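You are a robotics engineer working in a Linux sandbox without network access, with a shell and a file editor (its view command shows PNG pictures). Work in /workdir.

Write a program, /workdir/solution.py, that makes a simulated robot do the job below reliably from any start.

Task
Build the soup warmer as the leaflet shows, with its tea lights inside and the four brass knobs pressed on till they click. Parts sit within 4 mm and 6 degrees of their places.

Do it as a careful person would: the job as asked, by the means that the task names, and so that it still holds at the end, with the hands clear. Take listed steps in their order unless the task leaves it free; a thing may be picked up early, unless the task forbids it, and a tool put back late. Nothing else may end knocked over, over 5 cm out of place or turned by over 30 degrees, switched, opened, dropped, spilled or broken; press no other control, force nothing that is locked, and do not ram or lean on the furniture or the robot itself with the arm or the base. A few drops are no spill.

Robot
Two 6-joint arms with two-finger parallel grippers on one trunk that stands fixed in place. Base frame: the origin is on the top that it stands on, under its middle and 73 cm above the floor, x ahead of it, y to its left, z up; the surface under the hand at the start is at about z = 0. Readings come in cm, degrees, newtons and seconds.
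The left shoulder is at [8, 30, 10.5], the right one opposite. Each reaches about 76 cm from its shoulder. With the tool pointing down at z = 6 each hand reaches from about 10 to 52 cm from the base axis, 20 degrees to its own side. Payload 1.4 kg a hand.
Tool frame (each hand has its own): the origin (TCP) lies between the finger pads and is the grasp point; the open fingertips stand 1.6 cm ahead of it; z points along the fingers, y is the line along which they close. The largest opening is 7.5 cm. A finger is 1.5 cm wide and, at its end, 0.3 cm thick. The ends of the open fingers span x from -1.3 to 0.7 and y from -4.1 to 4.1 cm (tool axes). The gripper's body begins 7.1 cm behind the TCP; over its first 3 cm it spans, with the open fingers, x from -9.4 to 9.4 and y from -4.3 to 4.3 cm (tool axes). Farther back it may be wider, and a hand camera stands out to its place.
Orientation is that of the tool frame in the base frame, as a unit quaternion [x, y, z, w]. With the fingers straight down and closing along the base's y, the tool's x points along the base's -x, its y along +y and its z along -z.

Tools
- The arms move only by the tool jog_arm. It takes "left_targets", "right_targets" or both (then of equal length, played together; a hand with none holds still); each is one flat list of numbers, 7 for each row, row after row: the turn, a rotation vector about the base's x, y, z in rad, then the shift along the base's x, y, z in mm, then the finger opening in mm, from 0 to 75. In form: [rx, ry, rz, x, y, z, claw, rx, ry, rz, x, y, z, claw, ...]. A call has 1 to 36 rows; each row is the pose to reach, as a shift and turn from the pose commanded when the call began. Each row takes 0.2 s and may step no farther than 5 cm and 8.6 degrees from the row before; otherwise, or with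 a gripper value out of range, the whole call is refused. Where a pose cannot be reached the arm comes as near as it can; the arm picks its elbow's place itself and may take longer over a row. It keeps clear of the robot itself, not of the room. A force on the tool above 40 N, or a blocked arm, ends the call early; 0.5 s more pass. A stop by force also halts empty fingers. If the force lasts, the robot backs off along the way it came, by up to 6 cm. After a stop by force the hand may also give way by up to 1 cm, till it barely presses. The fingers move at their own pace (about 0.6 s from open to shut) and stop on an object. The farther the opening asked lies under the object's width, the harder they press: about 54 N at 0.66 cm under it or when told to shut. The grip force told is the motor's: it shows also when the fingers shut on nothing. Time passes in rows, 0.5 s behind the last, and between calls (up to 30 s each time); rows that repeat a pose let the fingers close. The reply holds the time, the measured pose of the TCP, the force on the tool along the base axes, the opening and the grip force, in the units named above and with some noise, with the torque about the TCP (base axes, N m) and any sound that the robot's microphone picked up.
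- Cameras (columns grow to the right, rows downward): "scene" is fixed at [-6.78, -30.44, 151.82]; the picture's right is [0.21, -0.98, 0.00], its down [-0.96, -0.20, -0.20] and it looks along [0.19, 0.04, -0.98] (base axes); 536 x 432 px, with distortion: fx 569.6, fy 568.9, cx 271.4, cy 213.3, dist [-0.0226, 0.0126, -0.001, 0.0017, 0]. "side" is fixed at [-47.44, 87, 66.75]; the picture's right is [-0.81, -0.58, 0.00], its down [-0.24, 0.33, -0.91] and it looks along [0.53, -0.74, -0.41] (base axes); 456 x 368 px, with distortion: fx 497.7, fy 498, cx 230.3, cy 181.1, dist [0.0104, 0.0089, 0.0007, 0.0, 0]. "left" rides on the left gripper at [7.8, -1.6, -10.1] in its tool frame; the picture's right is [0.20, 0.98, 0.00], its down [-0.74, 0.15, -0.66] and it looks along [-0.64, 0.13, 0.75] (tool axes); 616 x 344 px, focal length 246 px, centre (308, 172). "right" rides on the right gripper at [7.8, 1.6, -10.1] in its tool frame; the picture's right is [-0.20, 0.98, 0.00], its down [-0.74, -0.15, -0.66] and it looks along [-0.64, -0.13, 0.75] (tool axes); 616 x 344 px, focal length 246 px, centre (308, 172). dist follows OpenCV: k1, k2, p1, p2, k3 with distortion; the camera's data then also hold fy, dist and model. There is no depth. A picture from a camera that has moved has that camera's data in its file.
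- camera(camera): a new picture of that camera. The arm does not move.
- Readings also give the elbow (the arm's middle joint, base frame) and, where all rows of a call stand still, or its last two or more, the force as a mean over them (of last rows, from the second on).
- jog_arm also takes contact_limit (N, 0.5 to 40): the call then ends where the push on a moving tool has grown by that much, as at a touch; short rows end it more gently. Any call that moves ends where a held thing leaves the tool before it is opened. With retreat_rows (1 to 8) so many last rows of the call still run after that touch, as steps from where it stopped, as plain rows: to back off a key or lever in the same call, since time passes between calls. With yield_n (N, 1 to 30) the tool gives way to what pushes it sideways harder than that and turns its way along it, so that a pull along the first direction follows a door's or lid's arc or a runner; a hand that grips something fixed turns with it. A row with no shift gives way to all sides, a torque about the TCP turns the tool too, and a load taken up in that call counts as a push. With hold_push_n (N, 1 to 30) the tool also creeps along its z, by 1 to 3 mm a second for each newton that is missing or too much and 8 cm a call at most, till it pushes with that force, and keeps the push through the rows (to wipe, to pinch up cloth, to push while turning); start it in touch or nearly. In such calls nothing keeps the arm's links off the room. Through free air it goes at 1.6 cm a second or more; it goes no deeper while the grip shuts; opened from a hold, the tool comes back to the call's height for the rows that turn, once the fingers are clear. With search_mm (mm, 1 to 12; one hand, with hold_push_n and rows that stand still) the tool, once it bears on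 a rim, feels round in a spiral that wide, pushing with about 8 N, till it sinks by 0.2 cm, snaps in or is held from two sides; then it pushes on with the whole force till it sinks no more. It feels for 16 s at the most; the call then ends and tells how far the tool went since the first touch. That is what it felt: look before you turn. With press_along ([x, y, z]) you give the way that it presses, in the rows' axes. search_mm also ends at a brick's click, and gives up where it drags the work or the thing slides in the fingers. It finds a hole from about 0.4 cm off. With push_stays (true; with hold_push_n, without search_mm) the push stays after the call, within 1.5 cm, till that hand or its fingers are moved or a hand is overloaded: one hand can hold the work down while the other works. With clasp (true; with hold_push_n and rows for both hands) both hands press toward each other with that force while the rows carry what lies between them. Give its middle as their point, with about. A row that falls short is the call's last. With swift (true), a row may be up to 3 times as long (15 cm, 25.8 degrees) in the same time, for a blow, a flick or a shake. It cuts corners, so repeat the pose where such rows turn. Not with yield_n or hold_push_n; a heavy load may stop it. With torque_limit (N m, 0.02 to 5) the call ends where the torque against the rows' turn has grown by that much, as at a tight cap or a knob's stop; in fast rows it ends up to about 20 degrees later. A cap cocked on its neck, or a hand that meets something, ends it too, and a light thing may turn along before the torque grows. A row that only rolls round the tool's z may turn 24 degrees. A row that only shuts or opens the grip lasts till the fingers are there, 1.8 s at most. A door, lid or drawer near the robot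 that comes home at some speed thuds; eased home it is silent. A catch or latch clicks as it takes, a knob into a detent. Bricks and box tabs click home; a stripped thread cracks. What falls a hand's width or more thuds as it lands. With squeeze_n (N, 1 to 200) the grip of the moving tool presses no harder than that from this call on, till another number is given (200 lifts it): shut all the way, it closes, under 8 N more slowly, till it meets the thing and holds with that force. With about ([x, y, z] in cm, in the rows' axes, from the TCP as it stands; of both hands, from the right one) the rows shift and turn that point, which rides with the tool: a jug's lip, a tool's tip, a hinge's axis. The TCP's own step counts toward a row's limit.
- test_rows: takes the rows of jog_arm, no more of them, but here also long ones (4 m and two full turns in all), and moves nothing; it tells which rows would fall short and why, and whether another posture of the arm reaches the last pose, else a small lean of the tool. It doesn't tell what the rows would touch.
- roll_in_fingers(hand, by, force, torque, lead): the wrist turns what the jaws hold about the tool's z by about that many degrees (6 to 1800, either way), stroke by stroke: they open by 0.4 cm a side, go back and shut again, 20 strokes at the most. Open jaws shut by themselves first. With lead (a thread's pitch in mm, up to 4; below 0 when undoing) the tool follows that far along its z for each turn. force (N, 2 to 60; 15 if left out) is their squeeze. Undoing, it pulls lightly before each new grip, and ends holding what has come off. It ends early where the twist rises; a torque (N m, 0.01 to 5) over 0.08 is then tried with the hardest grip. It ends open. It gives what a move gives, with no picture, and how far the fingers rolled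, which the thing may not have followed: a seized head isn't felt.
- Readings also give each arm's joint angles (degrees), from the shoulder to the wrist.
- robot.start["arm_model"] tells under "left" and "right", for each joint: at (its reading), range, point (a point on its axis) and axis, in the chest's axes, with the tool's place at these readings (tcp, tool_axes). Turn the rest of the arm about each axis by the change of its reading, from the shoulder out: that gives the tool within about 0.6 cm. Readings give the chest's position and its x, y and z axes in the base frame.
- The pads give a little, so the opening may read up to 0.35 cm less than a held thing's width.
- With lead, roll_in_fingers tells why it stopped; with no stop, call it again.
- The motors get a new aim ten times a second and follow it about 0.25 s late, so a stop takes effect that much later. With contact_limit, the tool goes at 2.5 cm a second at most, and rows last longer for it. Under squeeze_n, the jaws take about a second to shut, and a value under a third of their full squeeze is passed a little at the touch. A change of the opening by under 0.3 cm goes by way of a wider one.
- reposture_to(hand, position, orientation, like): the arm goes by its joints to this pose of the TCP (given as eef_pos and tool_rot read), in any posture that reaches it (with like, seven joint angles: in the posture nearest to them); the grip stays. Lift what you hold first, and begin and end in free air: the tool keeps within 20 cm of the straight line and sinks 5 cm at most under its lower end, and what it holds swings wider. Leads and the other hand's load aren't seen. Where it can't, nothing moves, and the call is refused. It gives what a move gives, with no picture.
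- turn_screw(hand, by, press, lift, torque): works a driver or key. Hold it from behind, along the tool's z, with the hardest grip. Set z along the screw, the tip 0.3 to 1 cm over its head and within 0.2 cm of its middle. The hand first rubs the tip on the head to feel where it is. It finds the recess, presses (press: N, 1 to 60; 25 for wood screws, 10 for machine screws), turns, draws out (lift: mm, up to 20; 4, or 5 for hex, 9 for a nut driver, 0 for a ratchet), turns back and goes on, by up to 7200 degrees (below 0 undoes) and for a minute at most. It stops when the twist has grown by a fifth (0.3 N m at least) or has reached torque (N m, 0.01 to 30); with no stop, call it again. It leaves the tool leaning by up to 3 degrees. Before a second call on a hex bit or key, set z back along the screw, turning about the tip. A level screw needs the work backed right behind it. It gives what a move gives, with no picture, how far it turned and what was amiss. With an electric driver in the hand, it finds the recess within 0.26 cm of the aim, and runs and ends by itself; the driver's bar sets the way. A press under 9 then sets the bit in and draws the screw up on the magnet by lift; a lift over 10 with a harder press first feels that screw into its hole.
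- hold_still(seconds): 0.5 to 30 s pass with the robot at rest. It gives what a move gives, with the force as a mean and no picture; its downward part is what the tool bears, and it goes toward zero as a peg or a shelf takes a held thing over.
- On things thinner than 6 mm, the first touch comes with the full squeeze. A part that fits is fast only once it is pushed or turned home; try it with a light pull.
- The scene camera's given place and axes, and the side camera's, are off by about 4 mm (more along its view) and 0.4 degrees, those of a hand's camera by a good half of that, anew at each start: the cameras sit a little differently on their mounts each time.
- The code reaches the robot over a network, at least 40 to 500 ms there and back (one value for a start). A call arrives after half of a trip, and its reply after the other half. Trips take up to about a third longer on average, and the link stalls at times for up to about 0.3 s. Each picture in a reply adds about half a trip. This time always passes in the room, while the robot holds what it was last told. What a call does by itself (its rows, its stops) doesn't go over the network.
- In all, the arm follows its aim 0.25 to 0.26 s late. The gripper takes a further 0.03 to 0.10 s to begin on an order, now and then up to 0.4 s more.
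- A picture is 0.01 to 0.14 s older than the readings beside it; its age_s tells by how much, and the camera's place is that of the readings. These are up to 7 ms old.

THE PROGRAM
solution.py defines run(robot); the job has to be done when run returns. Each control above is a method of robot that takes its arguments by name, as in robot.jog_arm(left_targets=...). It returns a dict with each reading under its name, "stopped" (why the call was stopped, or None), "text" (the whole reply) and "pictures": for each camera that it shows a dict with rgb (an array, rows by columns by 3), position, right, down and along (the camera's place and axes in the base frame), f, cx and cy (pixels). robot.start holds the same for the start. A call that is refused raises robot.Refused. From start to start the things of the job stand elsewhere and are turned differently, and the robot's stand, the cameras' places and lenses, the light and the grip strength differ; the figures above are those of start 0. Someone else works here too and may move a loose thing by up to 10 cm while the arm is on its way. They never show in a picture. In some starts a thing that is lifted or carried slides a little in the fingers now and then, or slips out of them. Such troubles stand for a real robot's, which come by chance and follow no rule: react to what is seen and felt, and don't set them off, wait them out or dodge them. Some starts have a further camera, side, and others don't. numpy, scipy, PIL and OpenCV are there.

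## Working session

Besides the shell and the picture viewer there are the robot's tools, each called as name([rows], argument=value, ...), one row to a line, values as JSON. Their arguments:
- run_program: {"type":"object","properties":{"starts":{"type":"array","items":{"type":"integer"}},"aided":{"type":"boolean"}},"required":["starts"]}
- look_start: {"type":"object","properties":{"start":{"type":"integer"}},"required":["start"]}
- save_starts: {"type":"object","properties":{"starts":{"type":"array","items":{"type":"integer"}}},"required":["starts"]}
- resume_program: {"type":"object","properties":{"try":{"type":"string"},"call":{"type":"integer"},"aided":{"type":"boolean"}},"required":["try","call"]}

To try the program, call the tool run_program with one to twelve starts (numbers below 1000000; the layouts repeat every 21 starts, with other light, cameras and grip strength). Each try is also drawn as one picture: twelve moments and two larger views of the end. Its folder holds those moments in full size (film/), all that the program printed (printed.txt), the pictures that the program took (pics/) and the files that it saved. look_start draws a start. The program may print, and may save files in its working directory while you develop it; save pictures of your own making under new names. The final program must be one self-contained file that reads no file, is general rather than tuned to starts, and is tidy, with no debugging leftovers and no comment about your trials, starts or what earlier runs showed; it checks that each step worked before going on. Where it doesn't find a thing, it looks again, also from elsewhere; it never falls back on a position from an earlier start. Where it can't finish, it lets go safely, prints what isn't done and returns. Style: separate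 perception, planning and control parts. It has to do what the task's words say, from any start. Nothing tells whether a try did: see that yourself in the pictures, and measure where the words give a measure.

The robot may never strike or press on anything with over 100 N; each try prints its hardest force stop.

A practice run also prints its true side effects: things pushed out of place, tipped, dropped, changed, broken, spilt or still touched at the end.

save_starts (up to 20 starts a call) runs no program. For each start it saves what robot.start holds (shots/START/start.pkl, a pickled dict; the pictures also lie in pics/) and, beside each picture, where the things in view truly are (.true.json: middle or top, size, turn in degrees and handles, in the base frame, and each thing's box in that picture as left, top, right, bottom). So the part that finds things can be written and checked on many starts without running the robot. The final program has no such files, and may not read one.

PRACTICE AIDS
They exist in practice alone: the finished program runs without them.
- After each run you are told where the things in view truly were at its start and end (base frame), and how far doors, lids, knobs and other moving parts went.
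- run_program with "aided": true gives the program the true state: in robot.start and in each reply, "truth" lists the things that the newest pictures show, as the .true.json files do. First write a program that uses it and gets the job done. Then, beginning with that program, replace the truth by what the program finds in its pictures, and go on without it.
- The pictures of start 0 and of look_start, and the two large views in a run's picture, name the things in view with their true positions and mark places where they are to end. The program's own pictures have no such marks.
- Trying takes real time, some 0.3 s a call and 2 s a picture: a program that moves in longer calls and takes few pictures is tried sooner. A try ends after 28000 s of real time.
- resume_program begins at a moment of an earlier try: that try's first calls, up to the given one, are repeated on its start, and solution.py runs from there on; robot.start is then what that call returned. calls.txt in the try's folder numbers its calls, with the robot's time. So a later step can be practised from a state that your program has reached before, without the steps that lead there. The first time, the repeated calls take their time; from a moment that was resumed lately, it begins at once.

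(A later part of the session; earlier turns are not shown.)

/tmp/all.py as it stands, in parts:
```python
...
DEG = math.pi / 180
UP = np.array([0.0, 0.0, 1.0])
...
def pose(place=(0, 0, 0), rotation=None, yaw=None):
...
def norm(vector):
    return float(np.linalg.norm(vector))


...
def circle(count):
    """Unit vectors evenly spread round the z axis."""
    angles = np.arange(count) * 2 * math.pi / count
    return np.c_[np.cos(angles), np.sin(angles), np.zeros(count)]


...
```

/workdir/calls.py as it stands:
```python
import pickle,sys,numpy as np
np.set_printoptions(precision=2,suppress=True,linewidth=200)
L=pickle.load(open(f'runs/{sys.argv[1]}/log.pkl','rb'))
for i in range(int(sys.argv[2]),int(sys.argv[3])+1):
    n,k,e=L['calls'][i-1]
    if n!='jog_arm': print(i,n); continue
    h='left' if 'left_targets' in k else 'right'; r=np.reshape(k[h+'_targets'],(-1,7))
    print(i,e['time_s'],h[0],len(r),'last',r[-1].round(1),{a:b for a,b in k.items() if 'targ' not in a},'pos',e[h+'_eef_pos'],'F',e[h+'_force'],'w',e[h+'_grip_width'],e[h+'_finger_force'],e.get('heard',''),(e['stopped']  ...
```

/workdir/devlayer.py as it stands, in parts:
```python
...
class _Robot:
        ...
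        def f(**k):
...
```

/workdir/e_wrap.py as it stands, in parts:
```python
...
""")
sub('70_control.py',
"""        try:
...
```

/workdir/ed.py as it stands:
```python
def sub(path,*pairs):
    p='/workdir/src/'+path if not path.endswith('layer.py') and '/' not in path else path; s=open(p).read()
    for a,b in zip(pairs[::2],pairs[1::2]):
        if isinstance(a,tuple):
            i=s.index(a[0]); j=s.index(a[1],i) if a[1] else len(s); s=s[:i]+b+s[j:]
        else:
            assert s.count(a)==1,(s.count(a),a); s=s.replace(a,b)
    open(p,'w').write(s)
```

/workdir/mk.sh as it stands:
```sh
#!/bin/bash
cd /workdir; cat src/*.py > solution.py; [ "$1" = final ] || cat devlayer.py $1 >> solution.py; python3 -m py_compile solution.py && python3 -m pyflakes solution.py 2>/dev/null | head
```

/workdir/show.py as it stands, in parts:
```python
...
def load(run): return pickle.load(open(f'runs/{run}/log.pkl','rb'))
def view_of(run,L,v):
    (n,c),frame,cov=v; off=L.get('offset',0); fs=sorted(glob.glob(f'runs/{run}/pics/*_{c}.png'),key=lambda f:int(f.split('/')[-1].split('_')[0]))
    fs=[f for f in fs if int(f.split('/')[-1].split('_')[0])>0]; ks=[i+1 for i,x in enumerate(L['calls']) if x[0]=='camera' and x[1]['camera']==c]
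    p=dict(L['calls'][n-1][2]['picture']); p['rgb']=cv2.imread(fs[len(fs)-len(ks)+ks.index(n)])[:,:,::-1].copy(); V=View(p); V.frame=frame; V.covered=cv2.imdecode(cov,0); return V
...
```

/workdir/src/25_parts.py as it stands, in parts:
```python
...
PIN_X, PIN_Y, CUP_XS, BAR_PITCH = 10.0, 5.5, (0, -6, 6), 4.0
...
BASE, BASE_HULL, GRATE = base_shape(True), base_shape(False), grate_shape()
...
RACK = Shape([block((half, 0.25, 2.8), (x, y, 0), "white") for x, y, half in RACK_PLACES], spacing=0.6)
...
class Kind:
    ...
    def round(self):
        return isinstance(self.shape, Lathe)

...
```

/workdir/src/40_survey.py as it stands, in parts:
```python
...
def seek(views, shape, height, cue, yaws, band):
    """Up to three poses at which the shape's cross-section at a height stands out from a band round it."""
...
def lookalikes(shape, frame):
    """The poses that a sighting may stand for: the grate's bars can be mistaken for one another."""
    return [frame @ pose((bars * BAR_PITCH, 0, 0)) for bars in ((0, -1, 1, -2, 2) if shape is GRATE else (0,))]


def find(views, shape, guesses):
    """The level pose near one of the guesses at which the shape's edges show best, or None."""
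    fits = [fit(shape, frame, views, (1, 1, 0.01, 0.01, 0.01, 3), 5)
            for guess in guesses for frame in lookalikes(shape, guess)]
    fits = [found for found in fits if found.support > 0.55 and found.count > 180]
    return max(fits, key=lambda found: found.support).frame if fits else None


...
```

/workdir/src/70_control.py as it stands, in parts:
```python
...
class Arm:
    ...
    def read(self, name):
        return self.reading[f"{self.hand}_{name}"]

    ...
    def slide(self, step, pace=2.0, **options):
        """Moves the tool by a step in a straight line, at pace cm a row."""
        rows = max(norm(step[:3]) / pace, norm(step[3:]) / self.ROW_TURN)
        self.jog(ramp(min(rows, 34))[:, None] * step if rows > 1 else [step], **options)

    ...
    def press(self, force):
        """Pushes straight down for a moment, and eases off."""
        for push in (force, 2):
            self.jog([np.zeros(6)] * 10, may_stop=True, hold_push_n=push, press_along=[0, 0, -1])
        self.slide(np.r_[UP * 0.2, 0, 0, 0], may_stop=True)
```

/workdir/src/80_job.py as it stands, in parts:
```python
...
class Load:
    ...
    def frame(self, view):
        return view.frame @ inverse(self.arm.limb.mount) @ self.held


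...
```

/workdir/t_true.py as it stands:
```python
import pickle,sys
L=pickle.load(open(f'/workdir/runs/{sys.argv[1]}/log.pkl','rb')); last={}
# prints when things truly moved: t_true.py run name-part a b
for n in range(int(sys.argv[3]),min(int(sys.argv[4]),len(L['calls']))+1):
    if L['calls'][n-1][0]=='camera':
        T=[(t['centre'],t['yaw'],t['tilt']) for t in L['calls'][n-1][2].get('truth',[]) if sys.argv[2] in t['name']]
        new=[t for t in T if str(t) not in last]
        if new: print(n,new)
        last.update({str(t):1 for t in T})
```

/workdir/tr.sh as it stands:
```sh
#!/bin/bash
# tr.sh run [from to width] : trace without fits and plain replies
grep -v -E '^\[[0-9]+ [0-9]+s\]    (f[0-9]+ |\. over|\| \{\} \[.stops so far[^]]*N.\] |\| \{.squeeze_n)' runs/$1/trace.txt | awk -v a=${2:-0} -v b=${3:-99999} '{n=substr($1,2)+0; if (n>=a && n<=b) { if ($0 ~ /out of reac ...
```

View /workdir/v/a.png

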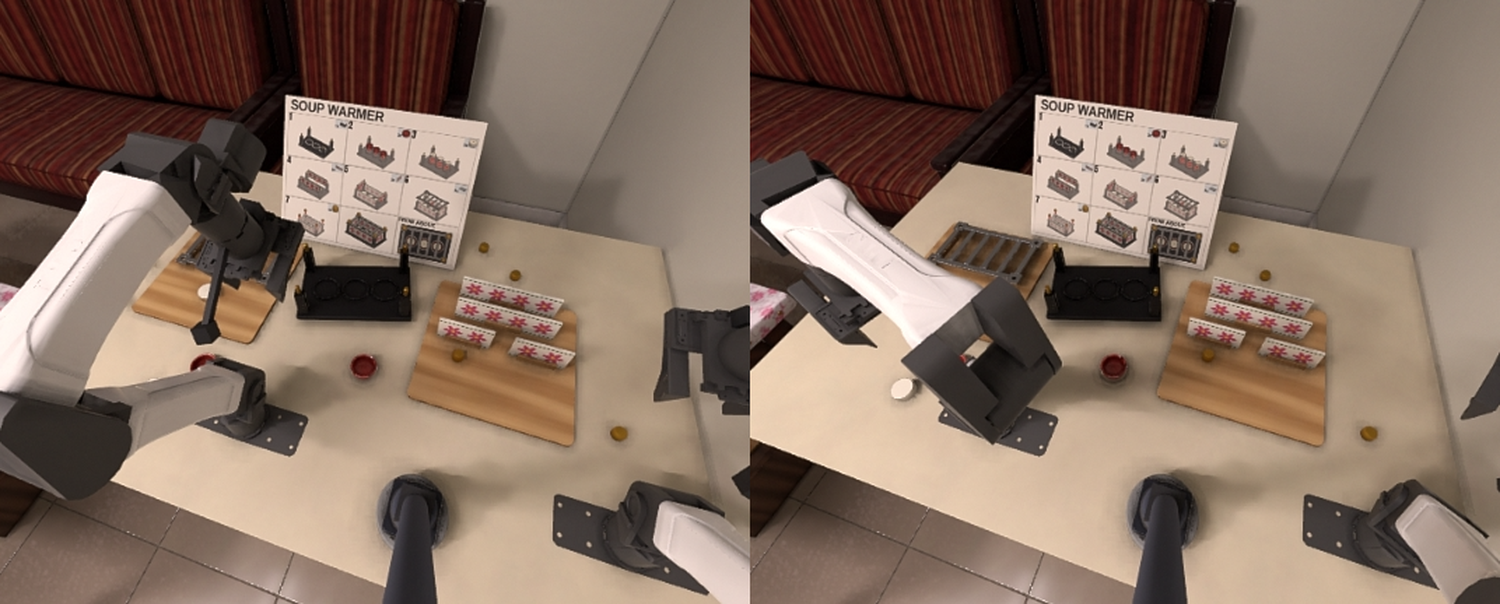

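```bash
cd /workdir; grep -n "^def find_base" -A62 src/40_survey.py; ls t_*.py | tr '\n' ' '; cat dev.py | head -30
```

```text
214:def find_base(views):
215-    """The base's pose as the views show it, or None."""
216-    guesses = seek(views, BASE_HULL, 1.3, "dark", np.arange(0, 180, 6) * DEG, (0.6, 2))
217-    return find(views, BASE, [levelled(guess, 0) for guess in guesses])
218-
219-
220-def find_grate(views):
221-    return find(views, GRATE, seek(views, GRATE, 2.4, "grey", np.arange(0, 180, 3) * DEG, (0.5, 1.4)))
222-
223-
224-def find_stock(views, world):
225-    """Enters the grate, the rack of tiles, the boards under them and the leaflet; tells whether all were found."""
226-    grate = find_grate(views)
227-    rack = find(views, RACK, seek(views, RACK, 3.7, "grey", np.arange(-120, -59, 3) * DEG, (1.7, 2.5)))
228-    if grate is None or rack is None:
229-        for frame, side in ((grate, -1), (rack, 1)):
230-            world.middle = world.middle if frame is None else np.array([frame[0, 3] - 6, frame[1, 3] + side * 30.5, 0])
231-        return False
232-    world.loose.append(Thing(GRATES, grate))
233-    for x, y, half in RACK_PLACES:
234-        world.loose.append(Thing(LONG_TILES if half > 7 else SHORT_TILES, rack @ pose((x, y, 0))))
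235-    world.boards = [fit(BOARD, pose((frame[0, 3] - 6, frame[1, 3], 0)), views, (0.5, 0.5, 0.01, 0.01, 0.01, 1), 3).frame
236-                    for frame in (grate, rack)]
237-    world.middle = (world.boards[0][:3, 3] + world.boards[1][:3, 3]) / 2
238-    world.fixtures = [(CLIPS, rack), (LEAFLET, pose(world.middle + (15.5, 0, 0), LEAFLET_LEAN))]
239-    return True
240-
241-
242-def refit_board(board, views, world):
243-    found = fit(BOARD, board, views, (0.3, 0.3, 0.05, 0.01, 0.01, 0.3), 12, world.hiders())
244-    return levelled(found.frame, 0) if found.support > 0.5 and found.count > 25 else board
245-
246-
247-def catch_base(view, world):
248-    """Fits the base in a close view whose camera may be some centimetres and degrees from where it is taken to be."""
249-    fits = []
250-    for shift in np.vstack([np.zeros(3), 2 * circle(6), 4 * circle(10)]) @ view.frame[:3, :3].T:
251-        rough = fit(BASE, shifted(world.base, shift), [view], (1.5, 1.5, 1.5, 1, 1, 1), 20, world.parts())
252-        fits.append(fit(BASE, rough.frame, [view], (2, 2, 2, 5, 5, 5), 12, world.parts()))
253-        if fits[-1].support > 0.85:
254-            break
255-    return max(fits, key=lambda found: found.support)
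256-
257-
258-def refit_base(view, world, hiders):
259-    """The base's pose as one close view shows it past some more hiders, or None if the view belies it."""
260-    (assembly, others), fits = world.assembly(), []
261-    for spread, reach in ((0.3, 3), (0.3, 8), (1, 20)):
262-        fits.append(fit(assembly, world.base, [view], spread * np.array([1, 1, 0.7, 1, 1, 2]), reach, others + hiders))
263-        found = max(fits, key=lambda each: each.support)
264-        if found.support > (0.85 if reach == 3 else 0.6) or found.count <= 20:
265-            break
266-    if found.support < 0.4 and found.count > 20:
267-        return None
268-    if found.doubt < 0.12 and found.support > 0.55:
269-        world.base = levelled(found.frame, 0)
270-    return found.frame
271-
272-
273-def sighted_seat(view, world, base, kind, index, part):
274-    """The place of a seat in the base's frame, drawn toward where the view shows its socket past the part, or None."""
275-    socket, seat = kind.socket, kind.seats[index]
276-    drawn = shifted(seat, -UP * socket.depth)
t_a1.py t_asm.py t_b1.py t_cache.py t_cal.py t_cal3.py t_col.py t_cup.py t_cup2.py t_exam.py t_exam2.py t_f1.py t_fing.py t_fing2.py t_fric.py t_fric2.py t_fric3.py t_g1.py t_g2.py t_h0.py t_h1.py t_h2.py t_h3.py t_held.py t_in.py t_joint.py t_k2.py t_kin.py t_kn.py t_knob.py t_knob2.py t_lay.py t_leaf.py t_lift.py t_miss.py t_moved.py t_mv.py t_mv2.py t_p1.py t_pick.py t_pin.py t_pin2.py t_pin3.py t_pin4.py t_plan.py t_plan2.py t_probe.py t_prof.py t_rect.py t_ref.py t_ref2.py t_ref3.py t_ref4.py t_ring.py t_round.py t_self.py t_self2.py t_self3.py t_self4.py t_slip.py t_spot.py t_srch.py t_survey.py t_sw2.py t_sw3.py t_sw4.py t_sw5.py t_sw6.py t_sw7.py t_swing.py t_tile.py t_tl.py t_tool.py t_true.py t_v.py t_where.py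 t_why.py t_why2.py t_wind.py t_wr.py t_x.py t_x2.py t_x3.py t_x4.py t_x5.py t_x6.py t_x7.py t_y1.py t_y2.py t_y3.py t_y4.py t_z1.py t_z2.py t_z3.py t_z4.py t_z5.py t_z6.py import os,glob,pickle,time,sys,json
for f in sorted(glob.glob('/workdir/src/*.py')): exec(compile(open(f).read(),f,'exec'))
from grid import crop
np.set_printoptions(precision=2,suppress=True,linewidth=170)
def draw(view,items,box=None,sc=2,g=.7,hiders=()):
    h,w=view.covered.shape; box=box or (0,0,w,h); pad=200
    im=view.colours[:,:,::-1].clip(0,255).astype(np.uint8).copy()
    cs,_=cv2.findContours(view.covered,cv2.RETR_LIST,cv2.CHAIN_APPROX_NONE); cv2.drawContours(im,cs,-1,(255,120,0),1)
    im=cv2.copyMakeBorder(im,pad,pad,pad,pad,0); b=[int(x)+pad for x in box]
    c=crop(im,b,sc,g,0)
    for shape,frame in items:
        P=carry(frame,shape.outline(carry(inverse(frame),view.eye),1/view.focal[0])[0])
        if len(P):
          for u,v in view.project(P[view.sees(P,hiders)]): cv2.circle(c,(int((u-int(box[0])+.5)*sc),int((v-int(box[1])+.5)*sc)),1 if sc>2.5 else 0,(0,255,0),-1)
    return c
def around(view,p,r):
    u=np.clip(view.project(np.array(p)[None])[0],0,view.covered.shape[::-1]).astype(int); return (u[0]-r,u[1]-r,u[0]+r,u[1]+r)
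def sheet(ims,cols,out='v/a.png'):
    H=max(i.shape[0] for i in ims);W=max(i.shape[1] for i in ims); M=np.zeros(((len(ims)+cols-1)//cols*H,cols*W,3),np.uint8)
    for k,i in enumerate(ims): M[k//cols*H:k//cols*H+i.shape[0],k%cols*W:k%cols*W+i.shape[1]]=i
    cv2.imwrite(out,M)
def label(im,t): cv2.putText(im,t,(2,12),0,.42,(255,0,0)); return im
```

```bash
cd /workdir; python3 - <<'E'
from ed import sub
sub('40_survey.py',
'''    """The poses that a sighting may stand for: the grate's bars can be mistaken for one another."""
    return [frame @ pose((bars * BAR_PITCH, 0, 0)) for bars in ((0, -1, 1, -2, 2) if shape is GRATE else (0,))]
''','''    """The poses that a sighting may stand for: the grate's bars look alike, and what is tall is smeared on the map."""
    if shape is GRATE:
        return [frame @ pose((bars * BAR_PITCH, 0, 0)) for bars in (0, -1, 1, -2, 2)]
    return [frame @ pose(shift) for shift in np.vstack([np.zeros(3), circle(4), 2 * circle(4)])]
''')
E
cat > t_sv.py <<'E'
exec(open('show.py').read().split("if __name__")[0])
runs=sorted(r[5:] for p in sys.argv[2:] for r in glob.glob(f'runs/{p}*'))[int(sys.argv[1])::2]
_fit=fit; FS=[]
def fit(*a,**k): F=_fit(*a,**k); FS.append(F); return F
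for run in runs:
    L=load(run); T=L['start'].get('truth'); 
    T=sum([c[2].get('truth',[]) for c in L['calls'][:30] if c[0]=='camera'],T)
    tr={}
    tr['B']=np.array([t['centre'] for t in T if 'base' in t['name']][0][:2]); tr['G']=np.array([t['centre'] for t in T if 'grate' in t['name']][0][:2]); tr['R']=np.array(min([t['centre'] for t in T if 'long' in t['name']])[:2])
    fs=[f for f in L['fits'] if f['shape']=='RACK']; old=max(f['F'][1] for f in fs if f['n']==fs[-1]['n'])
    V=[view_of(run,L,v) for v in fs[-1]['views']]; out=[]; t0=time.time()
    for k,fn in (('B',find_base),('G',find_grate),('R',lambda V:find(V, RACK, seek(V, RACK, 3.7, "grey", np.arange(-120, -59, 3) * DEG, (1.7, 2.5))))):
        FS.clear(); F=fn(V); good=[f.support for f in FS if norm(f.frame[:2,3]-tr[k])<1.3 and f.count>180]; bad=[f.support for f in FS if norm(f.frame[:2,3]-tr[k])>2.5 and f.count>180]
        out.append(f"{k} {'NONE' if F is None else '%.1f'%norm(F[:2,3]-tr[k])} g{max(good+[0]):.2f}x{sum(g>.55 for g in good)} b{max(bad+[0]):.2f}")
    print(run,len(V),*out,f'old{old:.2f} {time.time()-t0:.0f}s',flush=True)
E
export OMP_NUM_THREADS=1; (timeout 500 python3 t_sv.py 0 028 029 030 031 032 033 035 > v/sv0.txt 2>&1 &  timeout 500 python3 t_sv.py 1 028 029 030 031 032 033 035 > v/sv1.txt 2>&1; wait); sort v/sv0.txt v/sv1.txt | sed 's/_start/ /'
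```

```text
028 44 2 B 2.0 g0.24x0 b0.38 G 1.8 g0.00x0 b0.62 R 2.1 g0.58x1 b0.71 old0.89 8s
028 53 3 B 0.7 g0.85x7 b0.28 G 0.7 g0.85x1 b0.48 R 0.9 g0.81x7 b0.28 old0.81 9s
028 54 2 B 0.3 g0.77x6 b0.30 G 0.8 g0.87x1 b0.69 R 0.1 g0.83x5 b0.29 old0.82 8s
028 61 2 B 0.3 g0.82x5 b0.30 G 0.2 g0.89x1 b0.44 R 0.5 g0.81x6 b0.54 old0.80 8s
028 63 2 B 0.9 g0.69x6 b0.35 G 0.9 g0.88x1 b0.63 R 1.0 g0.81x5 b0.31 old0.81 8s
028 64 2 B 1.3 g0.78x5 b0.31 G 1.1 g0.93x1 b0.75 R 1.4 g0.55x1 b0.51 old0.84 9s
028 66 2 B 0.4 g0.78x6 b0.20 G 0.5 g0.90x1 b0.70 R 0.4 g0.89x6 b0.47 old0.88 8s
028 68 2 B 0.3 g0.74x7 b0.61 G 0.4 g0.94x1 b0.65 R 0.3 g0.86x5 b0.35 old0.85 8s
028 69 2 B 0.2 g0.87x7 b0.54 G 0.2 g0.89x1 b0.67 R 0.3 g0.84x7 b0.33 old0.84 9s
028 71 2 B 1.8 g0.34x0 b0.33 G 1.9 g0.00x0 b0.74 R 1.8 g0.47x0 b0.50 old0.86 9s
028 80 2 B 0.5 g0.75x5 b0.66 G 0.4 g0.89x1 b0.63 R 0.5 g0.92x6 b0.61 old0.92 9s
028 81 2 B 1.5 g0.21x0 b0.18 G 1.4 g0.00x0 b0.62 R 1.6 g0.31x0 b0.52 old0.78 8s
029 65 2 B 0.2 g0.76x7 b0.36 G 0.2 g0.90x1 b0.68 R 0.1 g0.84x5 b0.52 old0.84 8s
029 67 3 B 0.6 g0.93x6 b0.33 G 0.6 g0.82x1 b0.63 R 0.9 g0.81x6 b0.45 old0.81 9s
029 70 2 B 0.8 g0.65x5 b0.32 G 0.6 g0.92x1 b0.66 R 1.1 g0.95x6 b0.73 old0.95 8s
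029 72 2 B 0.8 g0.90x6 b0.29 G 1.1 g0.84x1 b0.63 R 0.9 g0.81x4 b0.49 old0.80 7s
029 73 2 B 0.9 g0.82x5 b0.30 G 1.3 g0.93x1 b0.72 R 0.9 g0.86x4 b0.51 old0.86 7s
029 74 2 B 1.3 g0.80x5 b0.39 G 1.2 g0.94x1 b0.63 R 1.3 g0.78x1 b0.33 old0.91 7s
029 75 2 B 0.4 g0.82x7 b0.27 G 0.4 g0.89x1 b0.75 R 0.3 g0.80x6 b0.52 old0.79 7s
029 76 2 B 0.4 g0.75x4 b0.10 G 0.3 g0.89x1 b0.60 R 0.4 g0.91x6 b0.36 old0.90 7s
029 77 2 B 0.8 g0.76x5 b0.29 G 0.8 g0.94x1 b0.68 R 0.8 g0.85x6 b0.38 old0.84 8s
029 78 3 B 0.3 g0.84x6 b0.43 G 0.3 g0.86x1 b0.55 R 0.3 g0.82x5 b0.53 old0.82 7s
029 79 2 B 0.5 g0.78x6 b0.29 G 0.3 g0.93x1 b0.64 R 0.8 g0.97x7 b0.44 old0.97 8s
029 83 2 B 0.7 g0.85x7 b0.11 G 0.9 g0.90x1 b0.62 R 0.6 g0.84x5 b0.56 old0.84 7s
030 101 2 B 0.5 g0.69x6 b0.59 G 0.6 g0.88x1 b0.64 R 0.6 g0.96x6 b0.40 old0.96 8s
030 104 2 B 0.9 g0.86x7 b0.53 G 1.0 g0.87x1 b0.63 R 0.8 g0.81x6 b0.52 old0.81 8s
030 74 2 B 1.3 g0.80x5 b0.39 G 1.2 g0.94x1 b0.63 R 1.3 g0.76x1 b0.34 old0.91 9s
030 84 3 B 1.9 g0.00x0 b0.25 G 2.1 g0.00x0 b0.62 R 1.8 g0.38x0 b0.55 old0.83 8s
030 85 2 B 0.4 g0.74x7 b0.29 G 0.3 g0.86x1 b0.63 R 0.5 g0.75x5 b0.50 old0.75 7s
030 88 3 B 0.9 g0.84x6 b0.26 G 0.9 g0.86x1 b0.71 R 0.9 g0.84x5 b0.43 old0.84 8s
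030 91 2 B 0.9 g0.70x5 b0.51 G 0.9 g0.89x1 b0.64 R 0.9 g0.91x6 b0.31 old0.91 7s
030 92 2 B 0.8 g0.72x6 b0.26 G 0.8 g0.92x1 b0.77 R 1.1 g0.82x6 b0.36 old0.82 6s
030 93 2 B 0.8 g0.71x5 b0.50 G 1.0 g0.90x1 b0.63 R 0.6 g0.93x6 b0.31 old0.93 7s
030 98 3 B 0.4 g0.77x8 b0.14 G 0.4 g0.92x1 b0.63 R 0.6 g0.81x6 b0.31 old0.81 8s
031 100 2 B 1.5 g0.41x0 b0.40 G 1.8 g0.00x0 b0.75 R 1.5 g0.00x0 b0.53 old0.81 7s
031 102 2 B 0.6 g0.79x6 b0.16 G 0.7 g0.91x1 b0.65 R 0.6 g0.81x7 b0.34 old0.80 8s
031 103 3 B 0.9 g0.81x6 b0.43 G 0.9 g0.89x1 b0.61 R 0.9 g0.81x5 b0.52 old0.81 8s
031 86 2 B 1.2 g0.82x6 b0.35 G 1.3 g0.89x1 b0.46 R 1.3 g0.82x2 b0.32 old0.82 7s
031 87 2 B 1.6 g0.00x0 b0.37 G 1.3 g0.00x0 b0.68 R 1.9 g0.00x0 b0.28 old0.81 7s
031 89 2 B 0.7 g0.71x6 b0.28 G 0.8 g0.91x1 b0.63 R 0.7 g0.80x5 b0.55 old0.80 7s
031 90 2 B 1.1 g0.83x7 b0.49 G 1.4 g0.00x0 b0.73 R NONE g0.00x0 b0.26 old0.58 7s
031 94 2 B 0.5 g0.76x4 b0.45 G 0.5 g0.90x1 b0.70 R 0.7 g0.84x4 b0.60 old0.84 6s
031 95 3 B 0.4 g0.85x7 b0.30 G 0.3 g0.82x1 b0.47 R 0.5 g0.84x6 b0.31 old0.83 8s
031 96 2 B 1.4 g0.00x0 b0.38 G 1.5 g0.00x0 b0.64 R 1.4 g0.52x0 b0.56 old0.83 7s
031 97 2 B 1.0 g0.74x5 b0.28 G 0.9 g0.90x1 b0.63 R 1.1 g0.92x6 b0.39 old0.92 7s
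031 99 2 B 0.8 g0.84x7 b0.27 G 0.7 g0.87x1 b0.62 R 0.9 g0.82x5 b0.60 old0.82 7s
032 105 3 B 0.7 g0.79x7 b0.45 G 1.0 g0.83x1 b0.61 R 0.6 g0.84x5 b0.55 old0.84 8s
032 106 2 B 0.9 g0.83x5 b0.32 G 0.9 g0.87x1 b0.70 R 0.9 g0.80x4 b0.34 old0.79 7s
032 107 2 B 0.3 g0.85x6 b0.41 G 0.3 g0.90x1 b0.43 R 0.4 g0.83x7 b0.35 old0.83 8s
032 108 2 B 0.6 g0.80x5 b0.30 G 0.4 g0.94x1 b0.72 R 0.8 g0.87x7 b0.33 old0.87 8s
032 109 3 B 0.7 g0.80x5 b0.26 G 1.0 g0.83x1 b0.66 R 0.7 g0.85x5 b0.41 old0.85 8s
032 110 2 B 0.3 g0.76x5 b0.42 G 0.4 g0.88x1 b0.64 R 0.2 g0.83x5 b0.51 old0.83 8s
032 111 2 B 0.3 g0.90x7 b0.53 G 0.1 g0.91x1 b0.67 R 0.5 g0.84x7 b0.30 old0.84 7s
032 112 2 B 0.5 g0.72x6 b0.37 G 0.5 g0.92x1 b0.66 R 0.7 g0.97x6 b0.31 old0.97 7s
032 113 2 B 1.2 g0.88x7 b0.29 G 1.2 g0.88x1 b0.58 R 1.5 g0.00x0 b0.58 old0.85 7s
032 114 2 B 0.3 g0.90x4 b0.13 G 0.1 g0.86x1 b0.63 R 0.3 g0.81x4 b0.55 old0.81 8s
032 115 2 B 0.6 g0.81x5 b0.35 G 0.7 g0.85x1 b0.69 R 0.7 g0.84x6 b0.55 old0.84 7s
032 117 2 B 1.3 g0.80x6 b0.40 G 1.4 g0.00x0 b0.74 R 1.4 g0.61x1 b0.56 old0.85 9s
033 113 2 B 1.3 g0.88x7 b0.29 G 1.2 g0.89x1 b0.58 R 1.6 g0.00x0 b0.59 old0.84 7s
033 114 2 B 0.3 g0.90x4 b0.14 G 0.1 g0.86x1 b0.63 R 0.3 g0.81x4 b0.54 old0.81 8s
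033 116 2 B 0.3 g0.90x8 b0.33 G 0.5 g0.85x1 b0.38 R 0.0 g0.81x7 b0.21 old0.81 10s
033 118 2 B 0.8 g0.83x4 b0.27 G 0.8 g0.91x1 b0.62 R 1.0 g0.82x6 b0.31 old0.82 9s
033 119 2 B 0.8 g0.72x4 b0.30 G 0.9 g0.86x1 b0.65 R 1.0 g0.81x4 b0.52 old0.80 8s
033 120 2 B 0.8 g0.86x7 b0.27 G 1.2 g0.88x1 b0.63 R 0.7 g0.83x5 b0.52 old0.82 9s
033 121 2 B 1.7 g0.36x0 b0.22 G 1.8 g0.00x0 b0.65 R 1.8 g0.29x0 b0.54 old0.77 8s
033 122 2 B 0.5 g0.77x6 b0.29 G 0.5 g0.87x1 b0.63 R 0.6 g0.84x5 b0.36 old0.84 8s
033 123 2 B 0.9 g0.76x5 b0.25 G 1.2 g0.85x1 b0.59 R 0.7 g0.84x6 b0.52 old0.83 8s
033 124 2 B 1.3 g0.71x5 b0.57 G 1.2 g0.91x1 b0.58 R 1.4 g0.49x0 b0.48 old0.75 9s
033 125 2 B 0.5 g0.91x6 b0.24 G 0.4 g0.85x1 b0.59 R 0.9 g0.82x6 b0.24 old0.82 9s
035 116 2 B 0.3 g0.90x8 b0.33 G 0.5 g0.84x1 b0.38 R 0.0 g0.81x7 b0.21 old0.81 8s
035 126 2 B 1.5 g0.00x0 b0.41 G 1.6 g0.00x0 b0.59 R 1.4 g0.00x0 b0.47 old0.81 9s
035 127 3 B 0.5 g0.86x6 b0.31 G 0.6 g0.91x1 b0.63 R 0.5 g0.81x5 b0.53 old0.81 9s
035 128 2 B 1.0 g0.87x7 b0.36 G 0.9 g0.90x1 b0.48 R 0.9 g0.82x6 b0.38 old0.82 9s
035 129 6 B 0.4 g0.82x6 b0.36 G 0.5 g0.75x1 b0.61 R 0.2 g0.77x2 b0.27 old0.24 12s
035 130 2 B 1.5 g0.39x0 b0.40 G 1.5 g0.00x0 b0.72 R 1.6 g0.63x1 b0.49 old0.85 8s
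035 131 2 B 0.8 g0.84x6 b0.23 G 0.9 g0.93x1 b0.65 R 0.8 g0.84x6 b0.62 old0.84 7s
035 132 3 B 2.0 g0.36x0 b0.50 G 1.8 g0.00x0 b0.63 R 2.4 g0.00x0 b0.28 old0.79 10s
035 133 2 B 0.7 g0.76x5 b0.41 G 0.7 g0.92x1 b0.67 R 0.9 g0.85x5 b0.34 old0.85 8s
035 134 2 B 0.6 g0.84x6 b0.33 G 0.5 g0.94x1 b0.76 R 0.9 g0.88x6 b0.40 old0.88 9s
035 135 2 B 0.3 g0.83x4 b0.24 G 0.5 g0.89x1 b0.60 R 0.3 g0.78x4 b0.46 old0.77 8s
```

```bash
cd /workdir; sed -n 136,214p src/40_survey.py; ./tr.sh 035_start134 735 765 140; ./tr.sh 035_start135 465 500 140;  ./tr.sh 035_start135 790 830 140; grep -h "40 N" runs/035_*/trace.txt | cut -c1-150
```

```text
    def reject(self, thing):
        """Notes that a spot turned out to hold no such part; the second time it is given up."""
        self.rejected.append(thing)
        self.forget(thing)

    def pardon(self, kind):
        """Gives the rejected spots another chance."""
        if not kind.round:
            self.world.loose += [Thing(kind, thing.frame) for thing in self.rejected if thing.kind is kind]
        self.rejected = []
        self.list_spots()

    def miss(self, place):
        """Notes that a part has gone from a place, so that the search for it begins there."""
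        self.urge += 5 * np.exp(-(map_distances(place) / 13) ** 2)

    def blind_spot(self, near):
        """The place that is most in need of a close view, counting those near a point for more."""
        need = self.urge * self.world.on_table(MAP, 2) * np.exp(-map_distances(near) / 60)
        for shape, frame in self.world.hiders():
            under = map_distances(frame[:3, 3]) < shape.radius
            need[under] *= shape.distance(carry(inverse(frame), MAP[under] + UP * 1.5)) > 0.8
        place = MAP.reshape(-1, 3)[cv2.GaussianBlur(need, (0, 0), 4 / CELL).argmax()]
        self.urge[map_distances(place) < 7] *= 0.3
        return place

    def list_spots(self):
        """Lists the likeliest spots of each kind, as many as there are parts still to be found."""
        world = self.world
        world.loose = [thing for thing in world.loose if thing.examined or not thing.kind.round]
        for kind, sign in SIGNS.items():
            for cell in peaks(np.fmax(self.blends[kind], 0.85 * self.bests[kind]), sign.least - self.lenience, 2.5):
                frame = resting(kind, MAP[cell], np.eye(3), world)
                room = min(shape.distance(carry(inverse(other), frame[None, :3, 3]))[0]
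                           for shape, other in world.furnishings())
                misses = sum(thing.kind is kind and apart(frame, thing.frame) < 2.5 for thing in self.rejected)
                wanted = len(world.of_kind(kind)) < len(world.empty_seats(kind))
                if wanted and room > 0.4 * kind.shape.high[0] and misses < 2:
                    world.loose.append(Thing(kind, frame))


def resting(kind, place, attitude, world):
    """The pose of a round part that rests at a place on the table in some attitude."""
    height = world.ground(np.array([place]))[0] - kind.shape.bottom(pose(rotation=attitude))
    return pose((place[0], place[1], height), attitude)


def fit_round(thing, views, world):
    """Fits a round part near where it was spotted, trying every way in which it can stand, lean or lie."""
    kind, hiders, place, fits = thing.kind, world.hiders(thing), thing.frame[:3, 3], []
    at_a_step = np.ptp(world.ground(place + circle(12) * (kind.shape.high[0] + 1))) > 0
    for lean, ways in [(0, 1), (22, 6)] + [(180, 1), (90, 8), (158, 4)] * (kind is KNOBS):
        slack, handicap = 0.01 if ways == 1 else 12, 0 if lean % 90 == 0 else 0.04 if at_a_step else 0.15
        for way in circle(ways):
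            guess = resting(kind, place, turn(way * lean * DEG), world)
            found = fit(kind.shape, guess, views, (0.7, 0.7, 0.5, slack, slack, 0.01), 20, hiders)
            fits.append((found.support - handicap, found))
    return max(fits, key=lambda pair: pair[0])[1]


def fit_level(thing, views, world):
    """Fits a tile or the grate, which rests level near where it was seen."""
    shape, hiders, fits = thing.kind.shape, world.hiders(thing), []
    for frame in lookalikes(shape, thing.frame):
        rough = fit(shape, frame, views, (1.5, 1.5, 0.01, 0.01, 0.01, 3), 20, hiders)
        fits.append(fit(shape, rough.frame, views, (0.3, 0.3, 0.3, 0.3, 0.3, 1), 5, hiders))
    return max(fits, key=lambda found: found.support)


def refit_part(thing, guess, view, world):
    """Fits an examined part once more, in the view of the hand that hovers over it."""
    spread = 0.3, 0.3, 0.07, 0.5, 0.5, 0.01 if thing.kind.round else 0.5
    fits = [fit(thing.kind.shape, guess, [view], spread, reach, world.hiders(thing)) for reach in (5, 12)]
    return max(fits, key=lambda found: found.support)


def levelled(frame, height):
    return pose((*frame[:2, 3], height), yaw=yaw_of(frame))

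[740] -> truth [15.6, -0.6, 0.9] y-143.0 T180 knob[8.5 -43.6 1.1]T87r+0.24 knob[15.4 -1.1 1.2]T23r+0.00
[740] pick right knob[15.4 -1.1 1.2]T23r c1.2 ->3 [28.5 4. 9.4]T0 pitch8
[750] seat 3
[756] TROUBLE a pose is out of reach
[756] -> truth [28.4, 4.3, 10.8] y-103.0 T167 NOT
[756] recover
[757] set_down
[762] | {'contact_limit': 15} [] [1.4, 3.8, 1.1] 2.04 59.9
[764] examine knob[15. -3. 1.]T0r right
[466] -> truth [33.0, -37.3, 3.7] y-90.0 T0 short tile[33. -37.2 3.7]T0r-0.07
[466] pick right short tile[33. -37.2 3.7]T0r c1.8 ->1 [33.1 9.9 4.6]T0 pitch20
[476] seat 1
[480] TROUBLE a short tile cannot be seated as it is held
[480] -> truth [33.4, 9.1, 12.9] y0.0 T9 NOT
[480] recover
[481] set_down
[494] | {'contact_limit': 15} [] [-1.7, -0.5, 2.9] 0.42 50.0
[495] | {'contact_limit': 15} [] [-0.2, -0.9, 9.0] 0.42 49.7
[497] examine short tile[32.7 -37.2 3.6]T1r right
[790] | {'hold_push_n': 28, 'press_along': [0, 0, -1]} [] [-2.9, 0.2, 24.7] 2.09 49.5
[791] | {'hold_push_n': 2, 'press_along': [0, 0, -1]} [] [-2.4, 3.3, 6.6] 2.09 49.9
[807] . wriggle 0.69
[809] . in [-0.4 0.5 2.8 0. 0. -0.3] 0.45 0.28 [0. 0.]
[812] . in [-0.3 0.1 3.3 0.4 0.1 0.1] -0.15 0.33 [0. 0.]
[813] | {'hold_push_n': 20, 'press_along': [0, 0, -1]} [] [-0.2, -2.3, 16.3] 2.08 50.6
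[814] | {'hold_push_n': 2, 'press_along': [0, 0, -1]} [] [-1.1, 2.4, 5.3] 2.09 50.1
[816] | {'hold_push_n': 28, 'press_along': [0, 0, -1]} [] [-2.7, -3.0, 25.4] 2.09 49.9
[817] | {'hold_push_n': 2, 'press_along': [0, 0, -1]} [] [-2.6, 4.2, 8.8] 2.09 50.4
[821] TROUBLE a knob does not go into its seat
[821] -> truth [38.3, 9.7, 12.2] y61.0 T1 NOT
[821] recover
[822] set_down
[822] TROUBLE the left arm cannot get to a place
[822] recover
[823] set_down
[829] | {'contact_limit': 15} ["stopped in row 4 (left hand): the force on the tool changed by as much as was asked; the commanded pose now 
[705 870s]    | {} ['stopped in row 1 (right hand): the force on the tool passed its limit at 40 N (the readings are from after the stop); the command
[724 960s]    | {} ['stopped in row 1 (right hand): the force on the tool passed its limit at 40 N (the readings are from after the stop); the command
```

```bash
cd /workdir; python3 - <<'E'
from ed import sub
sub('40_survey.py',
'''    """The poses that a sighting may stand for: the grate's bars look alike, and what is tall is smeared on the map."""
    if shape is GRATE:
        return [frame @ pose((bars * BAR_PITCH, 0, 0)) for bars in (0, -1, 1, -2, 2)]
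    return [frame @ pose(shift) for shift in np.vstack([np.zeros(3), circle(4), 2 * circle(4)])]
''','''    """The poses that a sighting may stand for: the grate's bars look alike, and the map smears what is tall."""
    if shape is GRATE:
        return [frame @ pose((bars * BAR_PITCH, 0, 0)) for bars in (0, -1, 1, -2, 2)]
    if shape is BASE or shape is RACK:
        return [frame @ pose(shift) for shift in np.vstack([np.zeros(3), circle(4), 2 * circle(4)])]
    return [frame]
''')
E
python3 calls.py 035_start116 697 707;  python3 calls.py 035_start132 717 726; python3 calls.py 035_start135 783 792; python3 t_true.py 035_start135 knob 770 872; grep -n "class Shape\|__eq__" src/20_shapes.py
```

```text
697 859.4 r 6 last [ -0.    0.   -0.    0.3   0.3 -10.5   0. ] {} pos [25.33, 5.07, 11.25] F [0.1, 0.2, 0.3] w 2.07 59.3  
698 camera
699 861.2 r 4 last [-0.  -0.  -0.   0.5 -0.2 -7.1  0. ] {} pos [25.32, 5.06, 10.85] F [0.7, 2.1, 2.0] w 2.07 59.1  
700 862.7 r 4 last [-0.   0.  -0.   0.6 -0.1 -3.1  0. ] {} pos [25.39, 5.05, 10.82] F [-0.6, 0.0, 1.8] w 2.07 59.1  
701 camera
702 865.9 r 10 last [0. 0. 0. 0. 0. 0. 0.] {'hold_push_n': 20, 'press_along': [0, 0, -1]} pos [25.3, 5.04, 10.54] F [-2.0, -1.9, 14.8] w 2.07 59.0 snap 
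703 868.5 r 10 last [0. 0. 0. 0. 0. 0. 0.] {'hold_push_n': 2, 'press_along': [0, 0, -1]} pos [25.3, 5.03, 10.59] F [-3.1, -6.3, 8.2] w 2.07 59.1  
704 869.3 r 1 last [0. 0. 0. 0. 0. 2. 0.] {} pos [25.37, 5.02, 10.59] F [-3.6, -5.9, 6.3] w 2.07 59.5  
705 870.2 r 1 last [ 0.   0.   0.   0.   0.   0.  29.6] {} pos [25.42, 5.07, 10.29] F [-2.5, -4.3, -2.6] w 3.26 0.1  stopped in row 1 (right hand): the force on the to
706 871.7 r 4 last [-0.   0.   0.   0.2 -0.9 40.  29.6] {} pos [25.34, 4.86, 14.03] F [-0.5, 1.5, -0.1] w 2.93 0.1  
707 camera
717 camera
718 950.4 r 4 last [ 0.   0.   0.   0.7  1.6 -7.9  0. ] {} pos [32.71, -2.34, 11.03] F [-4.8, -3.6, -2.3] w 2.06 60.3  
719 951.8 r 4 last [-0.   0.   0.  -0.4  2.2 -2.2  0. ] {} pos [32.61, -2.17, 11.04] F [-0.9, -1.0, 1.2] w 2.06 60.0  
720 camera
721 955.1 r 10 last [0. 0. 0. 0. 0. 0. 0.] {'hold_push_n': 20, 'press_along': [0, 0, -1]} pos [32.59, -2.16, 10.78] F [0.7, -0.4, 16.6] w 2.06 60.2 snap 
722 957.8 r 10 last [0. 0. 0. 0. 0. 0. 0.] {'hold_push_n': 2, 'press_along': [0, 0, -1]} pos [32.58, -2.2, 10.82] F [-2.5, -3.2, 6.4] w 2.06 60.0  
723 958.7 r 1 last [0. 0. 0. 0. 0. 2. 0.] {} pos [32.58, -2.2, 10.83] F [-3.9, -3.9, 5.5] w 2.06 60.1  
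724 959.6 r 1 last [ 0.   0.   0.   0.   0.   0.  29.6] {} pos [32.58, -2.26, 10.49] F [4.1, 4.5, 1.3] w 3.48 0.1  stopped in row 1 (right hand): the force on the to
725 961.1 r 4 last [-0.   0.  -0.  -0.5 -0.9 39.9 29.6] {} pos [32.57, -2.19, 14.54] F [-2.0, -1.8, -2.6] w 2.97 0.1  
726 camera
783 camera
784 1156.1 l 1 last [ 0.   0.  -0.  -2.  -0.7 -4.6  0. ] {} pos [37.13, 8.48, 9.91] F [-0.5, 1.5, 4.4] w 2.09 50.2  
785 1157.7 l 4 last [ 0.   0.  -0.  -1.6  0.  -4.   0. ] {} pos [37.15, 8.46, 9.88] F [1.6, -2.3, 6.0] w 2.09 50.0  
786 camera
787 1161.1 l 10 last [0. 0. 0. 0. 0. 0. 0.] {'hold_push_n': 20, 'press_along': [0, 0, -1]} pos [37.19, 8.44, 9.63] F [-2.1, -0.9, 17.8] w 2.09 49.3  
788 1163.9 l 10 last [0. 0. 0. 0. 0. 0. 0.] {'hold_push_n': 2, 'press_along': [0, 0, -1]} pos [37.09, 8.52, 9.79] F [0.7, -0.9, 6.0] w 2.09 50.2  
789 1164.9 l 1 last [0. 0. 0. 0. 0. 2. 0.] {} pos [37.19, 8.51, 9.81] F [-2.1, 2.4, 6.5] w 2.09 49.9  
790 1167.7 l 10 last [0. 0. 0. 0. 0. 0. 0.] {'hold_push_n': 28, 'press_along': [0, 0, -1]} pos [37.15, 8.5, 9.47] F [-2.9, 0.2, 24.7] w 2.09 49.5  
791 1170.4 l 10 last [0. 0. 0. 0. 0. 0. 0.] {'hold_push_n': 2, 'press_along': [0, 0, -1]} pos [37.17, 8.52, 9.73] F [-2.4, 3.3, 6.6] w 2.09 49.9  
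792 1171.4 l 1 last [0. 0. 0. 0. 0. 2. 0.] {} pos [37.2, 8.56, 9.75] F [-2.2, 2.2, 6.8] w 2.09 50.3  
772 [([38.5, 9.4, 13.0], 59.0, 2), ([28.3, -10.5, 9.4], -106.0, 0), ([27.6, 9.5, 9.4], 137.0, 0), ([39.3, -10.2, 9.4], 84.0, 0)]
774 [([38.4, 9.8, 11.1], 61.0, 1)]
777 [([38.3, 9.7, 11.0], 61.0, 1)]
779 [([38.4, 9.6, 10.9], 60.0, 1)]
783 [([38.6, 9.8, 9.6], 61.0, 1)]
786 [([38.6, 9.8, 9.5], 61.0, 1)]
796 [([38.2, 9.7, 12.4], 60.0, 0)]
800 [([38.4, 9.7, 10.6], 61.0, 0)]
809 [([38.6, 9.8, 9.5], 60.0, 1)]
835 [([14.9, 8.9, 0.9], -17.0, 0)]
848 [([14.7, 9.0, 4.5], -17.0, 1)]
852 [([38.1, 9.5, 12.9], 44.0, 1)]
854 [([38.5, 9.9, 11.1], 46.0, 1)]
861 [([38.6, 9.8, 10.0], 46.0, 1)]
864 [([38.6, 9.8, 9.4], 45.0, 1)]
870 [([38.6, 9.8, 9.4], 45.0, 0)]
10:class Shape:
```

```bash
cd /workdir; cat > t_drop.py <<'E'
import pickle,glob,sys,numpy as np
R=[]
for run in sorted(r for p in sys.argv[1:] for r in glob.glob(f'runs/{p}*')):
    C=pickle.load(open(run+'/log.pkl','rb'))['calls']
    for n,(c,k,e) in enumerate(C[:-3]):
        if k.get('hold_push_n')==2:
            h='left' if 'left_targets' in k else 'right'
            if C[n+2][0]=='jog_arm' and C[n+2][1][h+'_targets'][-1]>0:
                R.append((C[n+2][2][h+'_eef_pos'][2]-C[n+1][2][h+'_eef_pos'][2],e[h+'_force'][2],C[n+1][2][h+'_force'][2],C[n+2][2][h+'_force'][2],bool(C[n+2][2]['stopped'])))
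R=np.array(R); print(len(R),R[:,4].sum()); print(np.percentile(R[:,:4],[0,2,10,50,90,98,100],axis=0).T.round(2)); print(R[R[:,4]>0].round(2))
E
timeout 300 python3 t_drop.py 030 031 032 033 035
```

```text
88 3.0
[[-0.84 -0.57 -0.48 -0.31  0.08  0.17  0.18]
 [ 3.8   4.8   5.57  6.8   8.03  8.55  8.8 ]
 [ 1.6   2.74  3.9   5.5   6.6   7.2   7.6 ]
 [-2.6  -0.92 -0.03  4.15  6.23  7.48  8.1 ]]
[[-0.41  5.9   5.1  -2.4   1.  ]
 [-0.3   8.2   6.3  -2.6   1.  ]
 [-0.34  6.4   5.5   1.3   1.  ]]
```

```bash
cd /workdir; python3 - <<'E'
from ed import sub
sub('70_control.py','self.slide(np.r_[UP * 0.2, 0, 0, 0], may_stop=True)','self.slide(np.r_[UP * 0.6, 0, 0, 0], may_stop=True)')
E
./mk.sh
```

```text
(no output)
```

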